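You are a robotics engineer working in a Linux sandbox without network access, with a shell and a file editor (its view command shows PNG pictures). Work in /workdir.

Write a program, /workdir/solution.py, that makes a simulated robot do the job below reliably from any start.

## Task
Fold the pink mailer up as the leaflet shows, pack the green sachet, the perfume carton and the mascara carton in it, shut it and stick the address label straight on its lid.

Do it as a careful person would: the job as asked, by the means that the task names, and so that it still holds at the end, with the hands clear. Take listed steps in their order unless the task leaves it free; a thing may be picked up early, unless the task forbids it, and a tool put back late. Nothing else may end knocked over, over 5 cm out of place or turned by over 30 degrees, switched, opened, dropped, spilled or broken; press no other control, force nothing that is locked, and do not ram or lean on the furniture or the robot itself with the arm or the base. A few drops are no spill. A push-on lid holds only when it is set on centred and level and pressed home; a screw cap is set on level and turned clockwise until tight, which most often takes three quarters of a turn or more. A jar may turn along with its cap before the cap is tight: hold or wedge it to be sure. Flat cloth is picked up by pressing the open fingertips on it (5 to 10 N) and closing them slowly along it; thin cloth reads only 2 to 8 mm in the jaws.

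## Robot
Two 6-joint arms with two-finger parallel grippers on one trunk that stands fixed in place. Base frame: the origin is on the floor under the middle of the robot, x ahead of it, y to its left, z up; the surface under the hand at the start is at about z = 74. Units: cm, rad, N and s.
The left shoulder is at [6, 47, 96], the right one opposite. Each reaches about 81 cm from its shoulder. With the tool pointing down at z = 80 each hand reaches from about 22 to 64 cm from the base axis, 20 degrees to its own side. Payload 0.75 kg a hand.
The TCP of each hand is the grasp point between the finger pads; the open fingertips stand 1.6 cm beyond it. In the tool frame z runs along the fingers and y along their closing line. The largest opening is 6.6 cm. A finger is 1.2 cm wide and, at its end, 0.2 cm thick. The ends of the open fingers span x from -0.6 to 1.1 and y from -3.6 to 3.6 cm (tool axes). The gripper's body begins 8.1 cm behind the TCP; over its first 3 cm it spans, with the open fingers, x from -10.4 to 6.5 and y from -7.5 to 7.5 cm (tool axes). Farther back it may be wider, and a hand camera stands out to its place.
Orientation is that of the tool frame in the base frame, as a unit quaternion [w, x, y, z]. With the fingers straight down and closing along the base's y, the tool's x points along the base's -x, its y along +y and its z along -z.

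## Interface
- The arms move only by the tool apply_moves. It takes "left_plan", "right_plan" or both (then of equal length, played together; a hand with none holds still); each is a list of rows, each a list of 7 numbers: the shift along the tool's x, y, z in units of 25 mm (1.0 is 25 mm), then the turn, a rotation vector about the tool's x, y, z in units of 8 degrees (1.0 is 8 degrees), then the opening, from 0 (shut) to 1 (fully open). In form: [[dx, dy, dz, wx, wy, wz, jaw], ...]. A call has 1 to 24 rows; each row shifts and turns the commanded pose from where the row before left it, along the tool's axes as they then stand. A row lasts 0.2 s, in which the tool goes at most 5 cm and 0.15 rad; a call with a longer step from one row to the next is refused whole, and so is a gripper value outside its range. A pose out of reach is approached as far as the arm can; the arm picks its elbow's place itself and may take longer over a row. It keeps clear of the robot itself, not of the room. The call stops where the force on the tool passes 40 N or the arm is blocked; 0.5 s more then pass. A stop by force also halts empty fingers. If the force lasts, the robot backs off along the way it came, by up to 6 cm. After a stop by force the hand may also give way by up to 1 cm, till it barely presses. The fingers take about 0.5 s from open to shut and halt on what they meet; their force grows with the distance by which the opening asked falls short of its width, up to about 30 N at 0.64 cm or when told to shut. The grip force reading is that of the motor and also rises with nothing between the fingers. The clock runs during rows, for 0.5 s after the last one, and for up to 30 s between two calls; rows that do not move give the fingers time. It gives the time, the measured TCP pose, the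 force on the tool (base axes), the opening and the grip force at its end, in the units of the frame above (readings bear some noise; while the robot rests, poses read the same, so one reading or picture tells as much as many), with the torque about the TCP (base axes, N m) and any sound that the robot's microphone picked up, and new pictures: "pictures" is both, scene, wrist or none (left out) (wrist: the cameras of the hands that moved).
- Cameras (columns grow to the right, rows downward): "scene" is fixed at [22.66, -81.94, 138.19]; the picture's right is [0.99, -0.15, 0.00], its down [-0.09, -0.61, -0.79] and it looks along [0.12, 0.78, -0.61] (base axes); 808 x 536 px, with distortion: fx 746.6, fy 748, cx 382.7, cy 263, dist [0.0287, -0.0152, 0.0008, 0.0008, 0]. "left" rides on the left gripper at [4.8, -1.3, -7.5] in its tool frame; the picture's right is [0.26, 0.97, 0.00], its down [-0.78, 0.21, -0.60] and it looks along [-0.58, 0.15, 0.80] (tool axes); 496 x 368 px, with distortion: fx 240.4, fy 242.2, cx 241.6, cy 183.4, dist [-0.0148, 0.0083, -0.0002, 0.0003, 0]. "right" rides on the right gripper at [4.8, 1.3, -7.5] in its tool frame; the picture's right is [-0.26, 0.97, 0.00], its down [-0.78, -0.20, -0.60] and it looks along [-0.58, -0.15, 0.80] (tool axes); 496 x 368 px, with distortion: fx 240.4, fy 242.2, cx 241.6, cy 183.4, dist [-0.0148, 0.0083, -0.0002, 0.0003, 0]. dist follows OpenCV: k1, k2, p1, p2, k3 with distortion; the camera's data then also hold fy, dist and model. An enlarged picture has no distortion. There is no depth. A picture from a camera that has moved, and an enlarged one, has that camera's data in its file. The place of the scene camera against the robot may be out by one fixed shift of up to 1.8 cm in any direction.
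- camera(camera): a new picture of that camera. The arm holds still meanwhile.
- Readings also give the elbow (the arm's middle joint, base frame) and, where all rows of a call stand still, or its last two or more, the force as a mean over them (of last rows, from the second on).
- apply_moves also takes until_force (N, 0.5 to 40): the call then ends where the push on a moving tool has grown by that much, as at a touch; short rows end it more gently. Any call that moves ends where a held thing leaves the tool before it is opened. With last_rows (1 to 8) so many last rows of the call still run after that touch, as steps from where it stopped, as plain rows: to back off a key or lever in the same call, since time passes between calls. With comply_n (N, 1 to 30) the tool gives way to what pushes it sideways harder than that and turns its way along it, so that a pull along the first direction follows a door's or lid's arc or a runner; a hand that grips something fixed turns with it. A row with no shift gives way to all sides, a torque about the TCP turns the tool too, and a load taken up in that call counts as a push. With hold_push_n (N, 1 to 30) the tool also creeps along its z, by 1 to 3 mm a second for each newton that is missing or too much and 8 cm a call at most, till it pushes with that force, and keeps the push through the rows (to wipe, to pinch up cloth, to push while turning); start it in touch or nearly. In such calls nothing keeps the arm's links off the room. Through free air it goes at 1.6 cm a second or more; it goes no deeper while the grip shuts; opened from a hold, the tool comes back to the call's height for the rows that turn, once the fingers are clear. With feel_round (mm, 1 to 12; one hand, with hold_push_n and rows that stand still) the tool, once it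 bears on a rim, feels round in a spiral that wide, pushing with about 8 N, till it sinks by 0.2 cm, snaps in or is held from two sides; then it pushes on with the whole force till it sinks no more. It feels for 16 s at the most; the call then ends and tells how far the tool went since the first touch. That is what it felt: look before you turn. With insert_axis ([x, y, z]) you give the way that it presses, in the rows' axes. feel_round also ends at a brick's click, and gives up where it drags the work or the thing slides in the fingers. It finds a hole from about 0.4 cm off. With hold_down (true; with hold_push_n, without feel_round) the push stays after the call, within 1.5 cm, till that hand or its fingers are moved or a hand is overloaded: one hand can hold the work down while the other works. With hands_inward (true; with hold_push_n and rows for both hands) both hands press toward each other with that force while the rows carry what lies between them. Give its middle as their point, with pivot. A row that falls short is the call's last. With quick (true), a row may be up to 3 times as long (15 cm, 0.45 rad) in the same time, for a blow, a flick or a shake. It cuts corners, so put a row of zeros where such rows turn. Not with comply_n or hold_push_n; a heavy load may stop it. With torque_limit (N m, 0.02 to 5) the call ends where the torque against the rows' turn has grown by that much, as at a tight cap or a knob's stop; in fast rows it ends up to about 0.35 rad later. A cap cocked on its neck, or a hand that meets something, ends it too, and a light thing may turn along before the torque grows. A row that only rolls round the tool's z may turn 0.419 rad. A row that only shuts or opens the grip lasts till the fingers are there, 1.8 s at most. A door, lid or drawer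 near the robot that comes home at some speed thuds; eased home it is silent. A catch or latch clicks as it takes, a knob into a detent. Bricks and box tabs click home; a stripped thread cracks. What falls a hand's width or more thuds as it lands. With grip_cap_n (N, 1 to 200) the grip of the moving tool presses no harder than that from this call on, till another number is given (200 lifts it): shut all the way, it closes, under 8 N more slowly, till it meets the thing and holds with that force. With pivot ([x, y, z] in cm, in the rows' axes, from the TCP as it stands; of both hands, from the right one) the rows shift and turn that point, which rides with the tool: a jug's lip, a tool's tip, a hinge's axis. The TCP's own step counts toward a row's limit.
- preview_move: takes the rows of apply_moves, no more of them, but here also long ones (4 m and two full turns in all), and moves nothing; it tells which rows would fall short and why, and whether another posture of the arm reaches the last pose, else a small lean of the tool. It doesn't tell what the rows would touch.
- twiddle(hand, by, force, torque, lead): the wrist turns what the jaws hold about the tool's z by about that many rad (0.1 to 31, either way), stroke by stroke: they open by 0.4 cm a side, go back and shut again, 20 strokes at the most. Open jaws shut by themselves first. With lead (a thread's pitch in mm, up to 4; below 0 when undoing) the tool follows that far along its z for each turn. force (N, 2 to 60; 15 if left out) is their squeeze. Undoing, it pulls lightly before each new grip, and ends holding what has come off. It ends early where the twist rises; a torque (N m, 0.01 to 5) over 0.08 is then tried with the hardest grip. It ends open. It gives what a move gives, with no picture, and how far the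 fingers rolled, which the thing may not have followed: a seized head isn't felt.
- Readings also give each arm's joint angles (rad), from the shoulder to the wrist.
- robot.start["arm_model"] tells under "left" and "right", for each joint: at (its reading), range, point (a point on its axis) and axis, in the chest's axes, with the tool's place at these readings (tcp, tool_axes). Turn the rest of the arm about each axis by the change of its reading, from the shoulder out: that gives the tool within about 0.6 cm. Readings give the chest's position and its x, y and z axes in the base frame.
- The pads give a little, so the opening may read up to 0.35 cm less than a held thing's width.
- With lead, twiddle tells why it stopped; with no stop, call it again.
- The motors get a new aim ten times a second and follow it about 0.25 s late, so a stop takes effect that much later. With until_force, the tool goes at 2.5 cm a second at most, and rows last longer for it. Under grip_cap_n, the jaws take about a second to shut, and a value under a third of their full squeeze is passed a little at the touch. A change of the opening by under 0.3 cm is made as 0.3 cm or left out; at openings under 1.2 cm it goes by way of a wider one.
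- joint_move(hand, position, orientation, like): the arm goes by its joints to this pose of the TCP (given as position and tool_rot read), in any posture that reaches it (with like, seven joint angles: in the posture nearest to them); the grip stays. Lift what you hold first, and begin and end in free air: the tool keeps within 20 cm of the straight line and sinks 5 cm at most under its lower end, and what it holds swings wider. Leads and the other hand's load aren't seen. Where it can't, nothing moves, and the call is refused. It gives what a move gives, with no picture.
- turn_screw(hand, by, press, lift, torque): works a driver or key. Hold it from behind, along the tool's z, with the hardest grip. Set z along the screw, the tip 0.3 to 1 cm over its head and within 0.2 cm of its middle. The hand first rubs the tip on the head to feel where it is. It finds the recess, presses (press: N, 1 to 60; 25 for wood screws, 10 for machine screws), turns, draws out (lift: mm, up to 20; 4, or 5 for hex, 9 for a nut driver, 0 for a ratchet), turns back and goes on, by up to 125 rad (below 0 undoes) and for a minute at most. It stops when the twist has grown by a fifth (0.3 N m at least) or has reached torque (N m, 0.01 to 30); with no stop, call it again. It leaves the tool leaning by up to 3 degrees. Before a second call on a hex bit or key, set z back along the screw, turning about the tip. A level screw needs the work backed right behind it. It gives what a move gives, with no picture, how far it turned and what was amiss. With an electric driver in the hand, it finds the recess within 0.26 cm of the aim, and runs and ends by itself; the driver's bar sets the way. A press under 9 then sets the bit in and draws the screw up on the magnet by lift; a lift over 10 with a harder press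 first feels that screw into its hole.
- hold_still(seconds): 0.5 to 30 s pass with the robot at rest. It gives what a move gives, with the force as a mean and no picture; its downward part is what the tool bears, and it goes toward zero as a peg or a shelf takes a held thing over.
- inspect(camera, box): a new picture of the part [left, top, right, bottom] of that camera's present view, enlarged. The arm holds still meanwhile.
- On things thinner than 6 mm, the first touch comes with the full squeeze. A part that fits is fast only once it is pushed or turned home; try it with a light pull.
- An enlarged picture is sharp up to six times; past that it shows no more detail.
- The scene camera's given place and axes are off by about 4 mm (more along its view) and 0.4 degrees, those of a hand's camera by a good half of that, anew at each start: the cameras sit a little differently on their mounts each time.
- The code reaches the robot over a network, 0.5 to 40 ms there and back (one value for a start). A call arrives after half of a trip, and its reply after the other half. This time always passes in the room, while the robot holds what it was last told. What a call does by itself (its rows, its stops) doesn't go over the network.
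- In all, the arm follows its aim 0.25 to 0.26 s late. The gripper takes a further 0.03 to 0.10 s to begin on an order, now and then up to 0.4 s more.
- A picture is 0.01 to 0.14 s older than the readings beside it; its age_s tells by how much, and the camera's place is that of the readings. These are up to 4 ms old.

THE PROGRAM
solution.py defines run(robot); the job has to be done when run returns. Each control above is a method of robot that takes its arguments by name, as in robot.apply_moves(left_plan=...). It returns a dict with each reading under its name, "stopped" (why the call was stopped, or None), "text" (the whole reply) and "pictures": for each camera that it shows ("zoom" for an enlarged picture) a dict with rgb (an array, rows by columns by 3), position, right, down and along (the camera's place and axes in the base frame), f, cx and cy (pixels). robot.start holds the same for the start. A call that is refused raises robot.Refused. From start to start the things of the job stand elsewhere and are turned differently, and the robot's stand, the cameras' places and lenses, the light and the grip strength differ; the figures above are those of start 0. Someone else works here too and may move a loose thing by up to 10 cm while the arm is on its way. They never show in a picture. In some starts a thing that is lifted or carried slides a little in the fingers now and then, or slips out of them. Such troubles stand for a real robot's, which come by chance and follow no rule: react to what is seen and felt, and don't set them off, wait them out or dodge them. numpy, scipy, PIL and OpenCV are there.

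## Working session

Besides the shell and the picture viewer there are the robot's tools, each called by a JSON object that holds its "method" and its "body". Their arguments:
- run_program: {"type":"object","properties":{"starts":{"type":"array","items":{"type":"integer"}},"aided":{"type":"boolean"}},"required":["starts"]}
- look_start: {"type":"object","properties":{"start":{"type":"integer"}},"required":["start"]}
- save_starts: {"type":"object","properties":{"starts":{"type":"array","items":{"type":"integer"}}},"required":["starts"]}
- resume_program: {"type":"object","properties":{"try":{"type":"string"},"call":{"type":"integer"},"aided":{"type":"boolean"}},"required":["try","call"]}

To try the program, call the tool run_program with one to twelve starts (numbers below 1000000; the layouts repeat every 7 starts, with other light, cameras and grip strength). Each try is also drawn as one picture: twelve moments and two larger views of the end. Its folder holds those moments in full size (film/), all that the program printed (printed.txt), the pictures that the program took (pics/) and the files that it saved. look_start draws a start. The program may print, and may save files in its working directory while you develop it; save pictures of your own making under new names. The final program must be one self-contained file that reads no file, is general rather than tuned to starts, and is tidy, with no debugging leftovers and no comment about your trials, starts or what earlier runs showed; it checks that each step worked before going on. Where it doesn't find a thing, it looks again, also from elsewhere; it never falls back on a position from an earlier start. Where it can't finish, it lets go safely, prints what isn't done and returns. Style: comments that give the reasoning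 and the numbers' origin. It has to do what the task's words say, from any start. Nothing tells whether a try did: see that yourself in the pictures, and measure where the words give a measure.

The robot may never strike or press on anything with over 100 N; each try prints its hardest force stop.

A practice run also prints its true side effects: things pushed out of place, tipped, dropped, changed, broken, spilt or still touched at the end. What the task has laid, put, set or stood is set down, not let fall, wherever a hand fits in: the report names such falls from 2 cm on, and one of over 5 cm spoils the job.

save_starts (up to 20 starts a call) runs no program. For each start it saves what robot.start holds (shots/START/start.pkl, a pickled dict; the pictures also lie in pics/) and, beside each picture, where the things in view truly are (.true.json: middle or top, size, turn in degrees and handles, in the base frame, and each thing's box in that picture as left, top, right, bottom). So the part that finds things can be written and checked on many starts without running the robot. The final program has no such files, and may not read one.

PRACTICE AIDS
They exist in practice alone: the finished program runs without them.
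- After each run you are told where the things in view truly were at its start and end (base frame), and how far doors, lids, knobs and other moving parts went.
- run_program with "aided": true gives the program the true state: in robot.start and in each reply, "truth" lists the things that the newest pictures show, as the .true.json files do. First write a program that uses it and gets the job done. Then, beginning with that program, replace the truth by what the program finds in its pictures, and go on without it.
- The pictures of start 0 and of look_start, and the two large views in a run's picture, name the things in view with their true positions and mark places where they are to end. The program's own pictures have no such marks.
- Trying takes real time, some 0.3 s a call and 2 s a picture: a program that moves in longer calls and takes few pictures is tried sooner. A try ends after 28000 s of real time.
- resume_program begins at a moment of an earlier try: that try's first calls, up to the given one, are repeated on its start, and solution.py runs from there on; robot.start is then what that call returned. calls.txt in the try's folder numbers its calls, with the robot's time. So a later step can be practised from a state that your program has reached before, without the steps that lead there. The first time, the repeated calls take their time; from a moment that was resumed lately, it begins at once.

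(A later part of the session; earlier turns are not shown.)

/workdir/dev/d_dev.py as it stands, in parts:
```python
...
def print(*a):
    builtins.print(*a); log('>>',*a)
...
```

View /workdir/runs/063_start3/film.png

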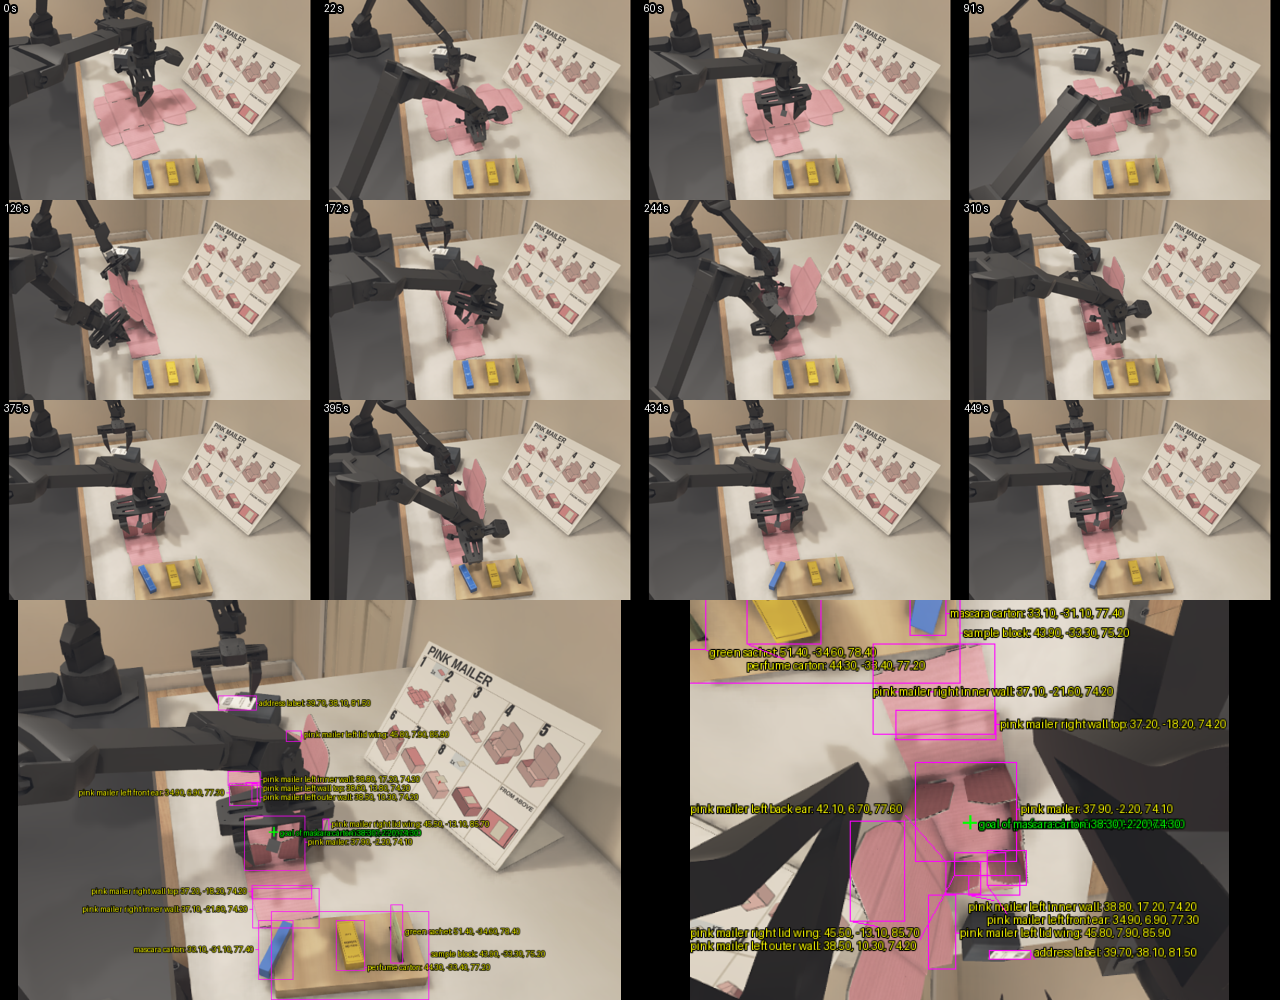

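```bash
cd /workdir/runs; grep -A52 "^112 " 063_start0/log.txt | grep -v "^==" | cut -c1-170; echo; grep -A34 "^108 " 063_start1/log.txt | cut -c1-170
```

```text
112 330 lift_edge<crease_side l -1.3 3.3 2.5 F -0 0 -4 w0.0/23; r -0.3 19.1 9.3 F 1 -1 -4 w6.6/0; Rt=-0 | 39.3 -0.8 -3.7
   LOOK 0.9s pose err -0.0 -0.4 -0.2 | Rt 8/-0 Ri 37/42 | unseen ['Rt', 'Ri']
113 335 lift_side<fold_side l -1.2 3.3 0.1 F 0 0 20 w0.0/23; r -0.0 17.5 4.2 F -4 5 2 w0.2/30; Ro=3 Rt=6 Ri=61 | 39.3 -0.8 -3.7
114 337 lift_side<fold_side r -0.2 14.5 9.4 F 7 -7 -5 w0.2/30; Ro=55 Rt=-2 Ri=18 | 39.2 -0.8 -4.1
115 340 lift_side<fold_side r -0.5 17.0 7.5 F 3 -1 -1 w5.3/0; Ro=24 Rt=0 Ri=28 | 39.2 -0.8 -4.2
   LOOK 0.9s pose err -0.0 -0.4 -0.4 | Lbe 93/87 Rt 12/0 Ri 18/28 | unseen ['Rt', 'Ri']
116 344 lift_side<fold_side r -4.1 13.9 4.1 F 1 2 2 w0.2/28; Ro=41 Rt=-2 Ri=9 | 39.2 -0.8 -4.2
117 348 lift_side<fold_side r -3.9 15.4 0.8 F -4 6 6 w0.2/29; Ro=5 Rt=89 Ri=14 | 39.2 -0.8 -4.1
119 356 lift_side<fold_side r -3.9 13.4 4.9 F -3 6 -1 w0.2/28; Ro=48 Rt=50 Ri=11 | 39.2 -0.8 -4.0
120 358 lift_side<fold_side r -4.0 14.3 12.3 F 1 1 -4 w5.3/0; Ro=20 Rt=51 Ri=24 | 39.2 -0.8 -4.2
   LOOK 0.9s pose err -0.0 -0.3 -0.3 | Lbe 98/87 Rt 55/51 | unseen ['Rt', 'Ri']
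121 363 raise_side<fold_side r -1.1 15.3 1.1 F -5 8 5 w0.0/23; Ro=16 Rt=61 | 39.3 -0.8 -3.6
122 365 raise_side<fold_side r -1.1 9.2 4.8 F -1 4 -2 w0.0/23; B=81 Ro=88 Rt=51 Ri=26 | 39.8 -0.2 -1.3
124 373 raise_side<fold_side r -1.5 15.4 5.3 F 4 -3 -4 w4.8/0; Ro=50 | 39.8 -0.2 -1.3
   LOOK 1.1s pose err 0.1 -0.4 -0.3 | Lbe 100/87 Ro 56/50 Rt 55/51 | unseen ['Rt', 'Ri']
125 377 roll_side<fold_side r -1.2 7.7 5.9 F -1 4 -3 w4.8/1; Ro=90 Ri=35 Rbe=91 | 39.8 -0.2 -1.2
126 379 roll_side<fold_side r -1.1 7.2 4.6 F -3 5 2 w4.6/0; Ro=89 Rt=65 Ri=49 Rbe=90 | 39.8 -0.2 -1.2
127 382 roll_side<fold_side l -3.1 14.3 11.2 F 5 -4 -1 w0.0/23; Ro=87 Rt=67 | 39.8 -0.0 -1.4
128 384 lock_side<fold_side r -1.1 9.1 2.8 F 1 -1 1 w2.2/3; Ro=89 Rt=74 Ri=98 Rfe=90 | 39.8 -0.5 -0.4
129 385 lock_side<fold_side r -1.0 9.1 2.8 F 3 -5 4 w1.3/27; B=82 Ro=90 Rt=66 Ri=114 | 39.8 -0.3 -0.2
130 386 lock_side<fold_side r -1.2 9.4 0.9 F 3 -6 18 w1.6/10; Rt=71 Ri=109 | 39.7 -0.4 -0.3
131 388 lock_side<fold_side r -1.3 8.5 2.3 F 2 -5 -4 w4.0/1; F=84 Ro=88 Rt=64 Ri=86 Rbe=89 | 39.5 -1.4 -2.0 z74.9 t6
132 391 lock_side<fold_side r -1.1 9.1 2.6 F 4 -6 0 w2.2/5; F=82 Ro=91 Rt=70 Ri=103 Rfe=92 Rbe=92 | 39.6 -0.6 0.0 z75.0 t7
133 392 lock_side<fold_side r -1.0 8.9 2.9 F 1 -4 5 w1.3/28; Rt=67 Ri=113 Rfe=90 Rbe=90 | 39.7 -0.2 0.0 z75.1 t6
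134 394 lock_side<fold_side r -1.6 9.4 0.5 F -1 -2 25 w1.6/12; Rt=70 Ri=110 | 39.5 -0.4 -0.4
135 396 lock_side<fold_side r -1.4 8.6 2.2 F 5 -7 -3 w4.0/0; Lfe=87 Ro=88 Rt=63 Ri=88 Rbe=89 | 39.6 -1.2 2.0 z74.4 t2
136 398 lock_side<fold_side r -1.0 9.2 2.5 F 2 -5 -0 w2.2/3; Ro=90 Rt=72 Ri=100 Rbe=91 | 40.3 -0.6 1.0 z74.3 t1
137 399 lock_side<fold_side r -1.2 9.2 2.5 F 2 -5 3 w1.4/29; Rt=66 Ri=114 Rbe=90 | 40.4 -0.3 0.1
138 401 lock_side<fold_side r -1.3 9.4 1.2 F 3 -3 29 w1.5/14; Rt=72 Ri=108 | 40.3 -0.4 -0.6
139 403 lock_side<fold_side r -1.3 8.6 2.2 F 4 -7 -4 w4.0/0; Rt=71 | 40.0 0.3 -0.1
140 407 park<withdraw l -2.1 23.3 17.4 F -0 0 -3 w6.6/0; r -2.4 23.1 16.9 F 5 -4 -0 w6.5/0; Lbe=86 | 40.0 0.3 -0.2
   LOOK 1.2s pose err -0.1 -0.3 -0.3 | Rt 74/71 Ri 101/108? | unseen ['Rt']
141 414 lock_side<fold_side r -1.1 8.1 2.7 F -3 7 2 w3.4/0; Lid=-0 | 40.0 0.3 -0.1
142 415 lock_side<fold_side r -1.0 9.4 2.4 F 2 -4 -1 w2.3/0;  | 40.0 0.3 -0.1
143 416 lock_side<fold_side r -1.0 9.2 2.7 F 0 -2 3 w1.3/30; Rt=66 Ri=114 | 40.0 0.1 0.0 z74.3 t1
144 418 lock_side<fold_side r -1.3 9.5 0.7 F 3 -6 17 w1.7/10; Rt=75 Ri=105 | 39.9 0.1 -0.1
145 419 lock_side<fold_side r -1.2 8.6 2.3 F 3 -7 -3 w4.0/0;  | 40.1 0.7 -0.4
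146 421 lock_side<fold_side r -1.0 9.3 2.3 F 2 -4 -0 w2.3/0; Rt=74 | 40.0 0.3 0.2
147 423 lock_side<fold_side r -0.9 9.3 2.7 F 3 -5 4 w1.3/30; Rt=68 Ri=112 | 40.0 0.1 1.0 z74.3 t1
148 424 lock_side<fold_side r -1.3 9.6 0.7 F 3 -4 22 w1.6/12; F=83 B=83 Rt=77 Ri=103 | 39.9 -0.0 0.2
149 426 lock_side<fold_side r -1.2 8.7 2.2 F 3 -7 -4 w4.0/0; Rt=76 | 40.1 0.8 0.2
150 428 lock_side<fold_side r -1.0 9.4 2.3 F 2 -5 -1 w2.3/0;  | 40.0 0.3 0.4
151 429 lock_side<fold_side r -0.9 9.3 2.7 F 3 -5 4 w1.3/30; Rt=70 Ri=110 | 40.0 0.1 1.0 z74.3 t1
152 431 lock_side<fold_side r -1.2 9.5 0.9 F 3 -5 27 w1.6/15; Rt=79 Ri=101 | 39.9 0.0 0.3
  !! ['heard: click, click']
153 433 lock_side<fold_side r -1.3 8.7 2.1 F 4 -7 -3 w4.0/0; F=88 B=88 | 39.6 1.0 -0.1
154 437 park<withdraw l -2.4 23.3 17.2 F 4 -3 -1 w6.6/0; r -2.4 23.0 16.9 F 5 -3 -1 w6.6/0;  | 39.6 1.0 -0.2
   LOOK 1.0s pose err -0.1 -0.3 -0.2 | Ri 95/100? | unseen ['Rt']
>> done: lock the right side wall 154 437
155 443 lift_edge<crease_side l -0.2 20.8 5.3 F -0 1 2 w6.6/0; r -1.3 2.6 2.8 F 1 -1 2 w0.0/24;  | 39.6 1.0 -0.2

108 296 lift_edge<crease_side l -1.5 3.0 2.6 F 1 0 -4 w0.0/17; r 0.1 19.3 9.2 F -0 1 -4 w6.6/0; Rt=-0 Ri=43 | 38.0 -0.0 4.0
   LOOK 0.8s pose err 0.7 -0.2 -0.1 | Lfe 87/91 Rt 10/-0 Ri 36/43 | unseen ['Rt', 'Ri']
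109 301 lift_side<fold_side l -1.3 2.8 0.3 F -2 3 18 w0.0/16; r 0.3 17.7 4.1 F -2 1 0 w0.2/24; Ro=2 Rt=5 Ri=62 | 38.0 -0.0 4.0
110 303 lift_side<fold_side r 0.2 14.7 9.4 F 6 -3 -3 w0.2/24; Ro=53 Rt=-1 Ri=21 | 37.9 -0.1 3.7
111 305 lift_side<fold_side r 0.1 17.2 7.6 F 1 -1 2 w5.2/0; Ro=22 Ri=32 | 37.9 -0.1 3.7
   LOOK 0.8s pose err 0.7 -0.2 -0.1 | Lfe 88/91 Lbe 92/89 Rt 9/-0 Ri 23/32 | unseen ['Rt', 'Ri']
112 309 lift_side<fold_side r -3.7 14.0 4.0 F 1 0 -1 w0.2/25; Ro=40 Ri=9 | 37.9 -0.1 3.6
113 312 lift_side<fold_side r -3.5 15.4 0.9 F -5 4 6 w0.3/24; Ro=6 Rt=75 Ri=32 | 37.9 -0.1 3.7
115 320 lift_side<fold_side r -3.5 13.2 5.0 F -2 3 -3 w0.3/24; Ro=48 Rt=47 Ri=16 | 37.9 -0.1 3.6
116 323 lift_side<fold_side r -3.7 14.5 12.4 F 0 -0 -5 w5.3/0; Rt=42 Ri=26 | 37.9 -0.7 3.7
   LOOK 0.9s pose err 0.6 0.6 -0.1 | Ro 18/48? Rt 51/42 Ri 20/26 | unseen ['Rt', 'Ri']
117 327 raise_side<fold_side r -0.8 15.6 1.2 F -7 6 5 w0.0/18; Ro=17 Rt=45 | 37.9 -0.1 3.7
118 329 raise_side<fold_side r -0.8 9.3 4.7 F -1 3 -3 w0.0/19; B=80 Ro=89 Rt=42 Ri=28 | 38.3 0.4 6.7
120 337 raise_side<fold_side r -1.1 15.5 5.4 F 5 -3 -3 w4.8/0; Ro=50 | 38.3 0.4 6.6
   LOOK 1.0s pose err 0.7 -0.1 -0.2 | Ro 56/50 Rt 48/42 Ri 19/28 | unseen ['Rt', 'Ri']
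121 341 roll_side<fold_side r -0.7 7.9 5.8 F -2 3 -3 w4.8/0; Ro=90 Rt=43 Ri=38 Rfe=91 | 38.3 0.4 6.7
122 343 roll_side<fold_side r -0.7 7.3 4.5 F -4 5 3 w4.5/1; Rt=59 Ri=57 Rfe=90 | 38.3 0.4 6.7
123 345 roll_side<fold_side l -3.2 13.9 11.3 F 4 -6 -1 w0.0/16; Ro=88 | 38.3 0.5 6.6
124 347 lock_side<fold_side r -0.6 9.3 2.6 F 4 -6 2 w2.1/2; Ro=90 Rt=70 Ri=103 Rbe=90 | 38.3 0.1 7.7
125 349 lock_side<fold_side r -0.6 9.4 2.6 F 1 -2 2 w1.4/20; B=82 Rt=67 Ri=113 | 38.3 0.2 7.5
126 351 lock_side<fold_side r -0.9 9.7 0.7 F 5 -6 15 w1.8/10; Rt=68 Ri=112 | 38.2 0.1 7.6
127 352 lock_side<fold_side r -0.7 9.0 2.2 F 4 -7 -3 w4.0/2; F=84 Ro=88 Rt=56 Ri=93 | 38.6 -1.1 6.0 z74.9 t6
128 354 lock_side<fold_side r -0.9 9.5 2.3 F 4 -5 -2 w2.1/1; F=82 Ro=90 Rt=65 Ri=112 | 38.2 0.0 7.0 z75.0 t7
129 355 lock_side<fold_side r -0.8 9.4 2.6 F -2 1 3 w1.5/24; Ri=115 | 38.2 0.2 7.0 z75.0 t6
130 357 lock_side<fold_side r -1.3 9.8 0.6 F 4 -6 24 w1.8/10;  | 38.1 -0.0 7.1
131 359 lock_side<fold_side r -0.8 9.1 2.4 F 5 -6 -4 w4.1/1; Ro=88 Rt=54 Ri=95 | 38.8 -1.1 7.0 z74.7 t4
132 361 lock_side<fold_side r -0.8 9.5 2.3 F 3 -4 -0 w2.4/1; Ro=90 Rt=62 Ri=112 | 38.4 -0.1 8.0 z74.7 t5
133 362 lock_side<fold_side r -0.7 9.3 2.6 F 3 -5 2 w1.4/20; Ri=117 | 38.5 0.2 8.0 z74.7 t3
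134 364 lock_side<fold_side r -1.2 9.7 0.6 F 2 -2 24 w1.7/14; Lfe=91 Rt=65 Ri=115 | 38.4 0.1 7.3
135 366 lock_side<fold_side r -0.8 9.2 2.2 F 4 -6 -4 w4.1/0;  | 38.4 1.9 10.0 z76.2 t1
136 370 park<withdraw l -2.2 22.9 17.3 F -0 -1 -4 w6.6/0; r -1.9 23.0 17.3 F -0 0 -2 w6.6/0; Ro=52 Rt=43 Ri=68 Rfe=88 Rbe=85 | 35.6 -1.1 6.4
   LOOK 1.1s pose err 0.7 -0.0 -0.1 | F 91/82? B 77/82? Rt 70/43 Ri 103/68 Rbe 88/85 | unseen ['Rt', 'Ri']
== mark job3 call 136 t 370.4
137 377 raise_side<fold_side l -1.2 2.7 0.2 F 1 -2 20 w0.0/19; r -0.7 18.7 7.3 F 2 1 3 w0.0/18; B=77 Lbe=88 | 35.6 -1.1 6.4
138 378 raise_side<fold_side r -0.6 14.9 1.5 F -4 1 4 w0.0/19;  | 35.6 -1.1 6.4
```

```bash
cd /workdir/runs; grep -A42 "^121 " 063_start4/log.txt | grep -v "^==" | cut -c1-190
```

```text
121 329 lift_side<fold_side l -1.4 2.6 0.1 F -1 1 21 w0.0/24; r 0.0 17.4 4.2 F -2 2 2 w0.2/33; Ro=11 Rt=8 Ri=50 | 39.8 0.2 -2.9
122 332 lift_side<fold_side r -0.2 14.3 8.9 F 7 -10 -10 w0.2/33; Ro=56 Rt=-1 Ri=15 | 39.6 0.1 -4.1
  !! ['stopped in row 6 (left hand): the force on the tool passed its limit at 40 N (the readings are from after the stop); the commanded pose is now the measured one']
123 333 lift_side<fold_side r -0.7 16.8 7.5 F -5 3 2 w5.3/0; Ro=24 Rt=0 Ri=23 | 39.5 0.2 -5.1
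>> trouble with the right side wall: stopped in row 6 (left hand): the force on the tool passed its limit at 40 N (the readings are from after the stop); the commanded pose is now the measur
124 335 back_off<withdraw l -1.8 4.1 5.7 F 6 -6 -2 w2.0/0; r -0.5 19.9 12.2 F 5 -4 -3 w6.5/0; B=79 | 39.4 0.6 -5.3
125 340 park<withdraw l -2.2 23.1 17.2 F 2 -1 -3 w6.5/0; r -1.9 22.9 17.1 F 1 0 -2 w6.5/0;  | 39.4 0.7 -5.1
   LOOK 0.9s pose err -0.3 0.2 -0.2 |  | unseen ['Rt', 'Ri']
126 345 lift_edge<crease_side l -1.4 3.1 2.6 F -1 0 3 w0.0/25; r 0.1 18.0 12.3 F 1 -2 3 w6.5/0;  | 39.5 0.7 -5.3
   LOOK 0.7s pose err -0.3 0.3 -0.1 |  | unseen ['Rt', 'Ri']
127 350 lift_side<fold_side l -1.4 3.0 0.2 F -2 1 22 w0.0/25; r 0.0 17.0 4.1 F -3 3 2 w0.2/33; Ro=17 Rt=7 Ri=45 | 39.4 0.3 -5.3
128 352 lift_side<fold_side r -0.3 14.2 8.6 F 7 -10 -12 w0.2/33; Lo=3 Ro=56 Rt=-1 Ri=15 | 39.3 0.1 -6.0 z74.5 t2
129 355 lift_side<fold_side r 0.1 17.1 7.6 F 5 -2 -4 w5.2/0; Lo=1 Ro=26 Rt=0 Ri=23 | 39.1 0.1 -7.2
   LOOK 0.9s pose err -0.3 0.1 -0.2 | Rfe 95/91? | unseen ['Rt', 'Ri']
130 359 lift_side<fold_side r -3.8 13.9 3.7 F 0 2 4 w0.2/33; Ro=39 Rt=3 Ri=6 | 39.2 0.1 -7.2
131 363 lift_side<fold_side r -3.7 15.4 0.7 F -3 8 6 w0.2/33; Ro=4 Rt=92 Ri=13 | 39.2 0.1 -7.0
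133 371 lift_side<fold_side r -3.6 13.5 4.8 F -4 9 1 w0.2/33; Ro=46 Rt=56 Ri=8 | 39.2 0.1 -7.2
134 374 lift_side<fold_side r -3.8 14.5 12.1 F -0 0 -4 w5.2/0; Rt=53 Ri=16 | 39.1 -0.4 -7.1
   LOOK 0.8s pose err -0.2 0.7 -0.1 | Ro 17/46? Rt 59/53 Ri 12/16 | unseen ['Rt', 'Ri']
135 378 raise_side<fold_side r -0.8 15.5 0.8 F -4 8 6 w0.0/23; Ro=14 Rt=65 | 39.3 0.1 -6.6
136 380 raise_side<fold_side r -0.8 9.0 4.9 F -3 7 2 w0.0/23; B=78 Ro=86 Rt=53 Ri=18 | 40.1 1.0 -4.3
138 388 raise_side<fold_side r -1.0 15.5 5.3 F 3 -3 -5 w4.8/0; Ro=49 | 40.1 1.0 -4.3
   LOOK 1.0s pose err -0.3 0.2 -0.1 | Rt 65/53 Ri 7/18 Rfe 88/91 | unseen ['Rt', 'Ri']
139 393 roll_side<fold_side r -0.7 7.7 5.7 F 1 3 -4 w4.8/1; F=85 Ro=91 Rt=54 Ri=24 Rfe=100 Rbe=95 | 40.2 1.0 -4.0
140 396 roll_side<fold_side r -0.7 7.2 4.5 F -3 7 3 w4.4/1; B=79 Rt=68 Ri=48 Rbe=98 | 40.2 1.0 -4.0
141 398 roll_side<fold_side l -3.1 14.3 11.0 F 6 -3 -2 w0.0/25; Rfe=96 | 40.2 1.0 -3.9
  !! ['stopped in row 7 (right hand): the held thing left the tool; the commanded pose is now the measured one']
142 401 lock_side<fold_side r -0.6 8.4 3.2 F -2 4 2 w2.4/8; Ro=90 Rt=57 Ri=108 Rfe=91 Rbe=91 | 40.1 1.1 -3.1
  !! ['stopped in row 1 (right hand): the held thing left the tool; the commanded pose is now the measured one']
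143 402 lock_side<fold_side l -3.3 14.4 11.0 F -1 1 -1 w0.0/25; r -0.5 8.5 3.3 F -2 5 1 w2.4/4;  | 40.1 1.1 -3.1
144 402 lock_side<fold_side l -3.0 14.4 11.0 F 3 -1 -2 w0.0/25; r -0.8 8.9 2.9 F 4 -9 2 w2.4/3; B=80 Rt=59 Ri=110 Rfe=90 Rbe=89 | 39.9 0.8 -2.6
145 404 lock_side<fold_side r -0.9 9.1 2.9 F 1 -5 4 w1.3/33; Ri=121 | 39.9 1.0 -2.8
146 405 lock_side<fold_side r -1.3 9.5 0.6 F 3 -6 16 w1.7/8; B=81 Lfe=88 Ri=120 | 39.8 0.8 -3.4
147 407 lock_side<fold_side r -1.0 8.8 2.3 F 4 -8 -4 w4.0/0; F=84 Ro=88 Ri=91 | 39.9 -0.3 -5.0 z74.8 t6
148 409 lock_side<fold_side r -1.1 9.4 2.3 F 3 -8 -1 w2.1/3; F=81 Ro=90 Rt=69 Ri=106 | 39.9 0.7 -3.0 z74.4 t2
149 410 lock_side<fold_side r -1.1 9.0 3.0 F -1 -0 4 w1.2/32; Rt=65 Ri=115 | 40.0 1.0 -3.0 z74.6 t3
150 412 lock_side<fold_side r -1.4 9.3 0.6 F 2 -4 22 w1.7/11; Lbe=86 | 39.9 0.9 -3.6
151 414 lock_side<fold_side r -1.1 8.8 2.3 F 3 -8 -4 w4.0/1; Ro=88 Rt=61 Ri=90 | 39.9 -0.3 -2.0 z74.5 t3
152 416 lock_side<fold_side r -1.1 9.3 2.5 F 1 -2 -2 w2.1/1; B=82 Ro=90 Rt=71 Ri=103 | 40.4 0.7 -3.0 z74.2 t1
153 418 lock_side<fold_side r -1.1 9.1 2.7 F 2 -5 4 w1.3/34; Rt=62 Ri=117 | 40.5 0.9 -3.0 z74.3 t1
154 419 lock_side<fold_side r -1.5 9.4 0.6 F 4 -5 25 w1.7/13; F=82 Rt=70 Ri=110 | 40.3 0.7 -3.5
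155 421 lock_side<fold_side r -1.1 8.8 2.3 F 4 -8 -3 w4.0/0;  | 42.0 2.2 -12.0 z76.6 t6
```

```bash
cd /workdir/dev; python - <<'EOF'
import json,glob,numpy as np
np.set_printoptions(precision=1,suppress=True)
for k in range(7):
    T={}
    for f in glob.glob(f'/workdir/shots/{k}/pics/*.true.json')+glob.glob(f'/workdir/shots/{k+7}/pics/*.true.json')+glob.glob(f'/workdir/runs/063_start{k}/pics/*.true.json')[:6]:
        for t in json.load(open(f))['things']: T.setdefault(t['name'],t)
    for n in ('sample block','label feeder'):
        if n in T:
            t=T[n]; a=np.radians(t['yaw']); R=np.array([[np.cos(a),-np.sin(a)],[np.sin(a),np.cos(a)]])
            C=np.array([[1,1],[1,-1],[-1,-1],[-1,1]])*t['size'][:2]/2@R.T+t['centre'][:2]
            C=C[np.argsort(abs(C[:,1]))][:2]
            print(k,n,t['size'],t['yaw'],C[0],C[1])
print([n for n in T if not n.startswith('pink')])
EOF
```

```text
0 sample block [12.0, 23.0, 2.4] -89.0 [ 49.1 -29.1] [ 26.1 -29.5]
1 sample block [12.0, 23.0, 2.4] -91.0 [ 28.8 -26.2] [ 51.8 -26.6]
3 sample block [12.0, 23.0, 2.4] -103.0 [ 32.9 -24.9] [ 55.4 -30. ]
4 sample block [12.0, 23.0, 2.4] -75.0 [ 50.3 -25.7] [ 28.  -31.7]
5 sample block [12.0, 23.0, 2.4] -95.0 [ 27.1 -25.7] [ 50.  -27.7]
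6 sample block [12.0, 23.0, 2.4] -79.0 [ 49.2 -26.4] [ 26.7 -30.8]
['green sachet', 'perfume carton', 'mascara carton', 'address label', 'sample block']
```

```bash
cd /workdir; wc -l dev/p*.py dev/d_*.py
```

```text
  100 dev/p1_motion.py
  135 dev/p2_model.py
  140 dev/p3_view.py
  232 dev/p4_belief.py
   97 dev/p4b_things.py
  189 dev/p5_rig.py
  104 dev/p5b_park.py
  415 dev/p6_fold.py
  125 dev/p7_shut.py
  229 dev/p8_goods.py
   65 dev/p9_job.py
   13 dev/pr.py
   87 dev/d_dev.py
   24 dev/d_truth.py
 1955 total
```

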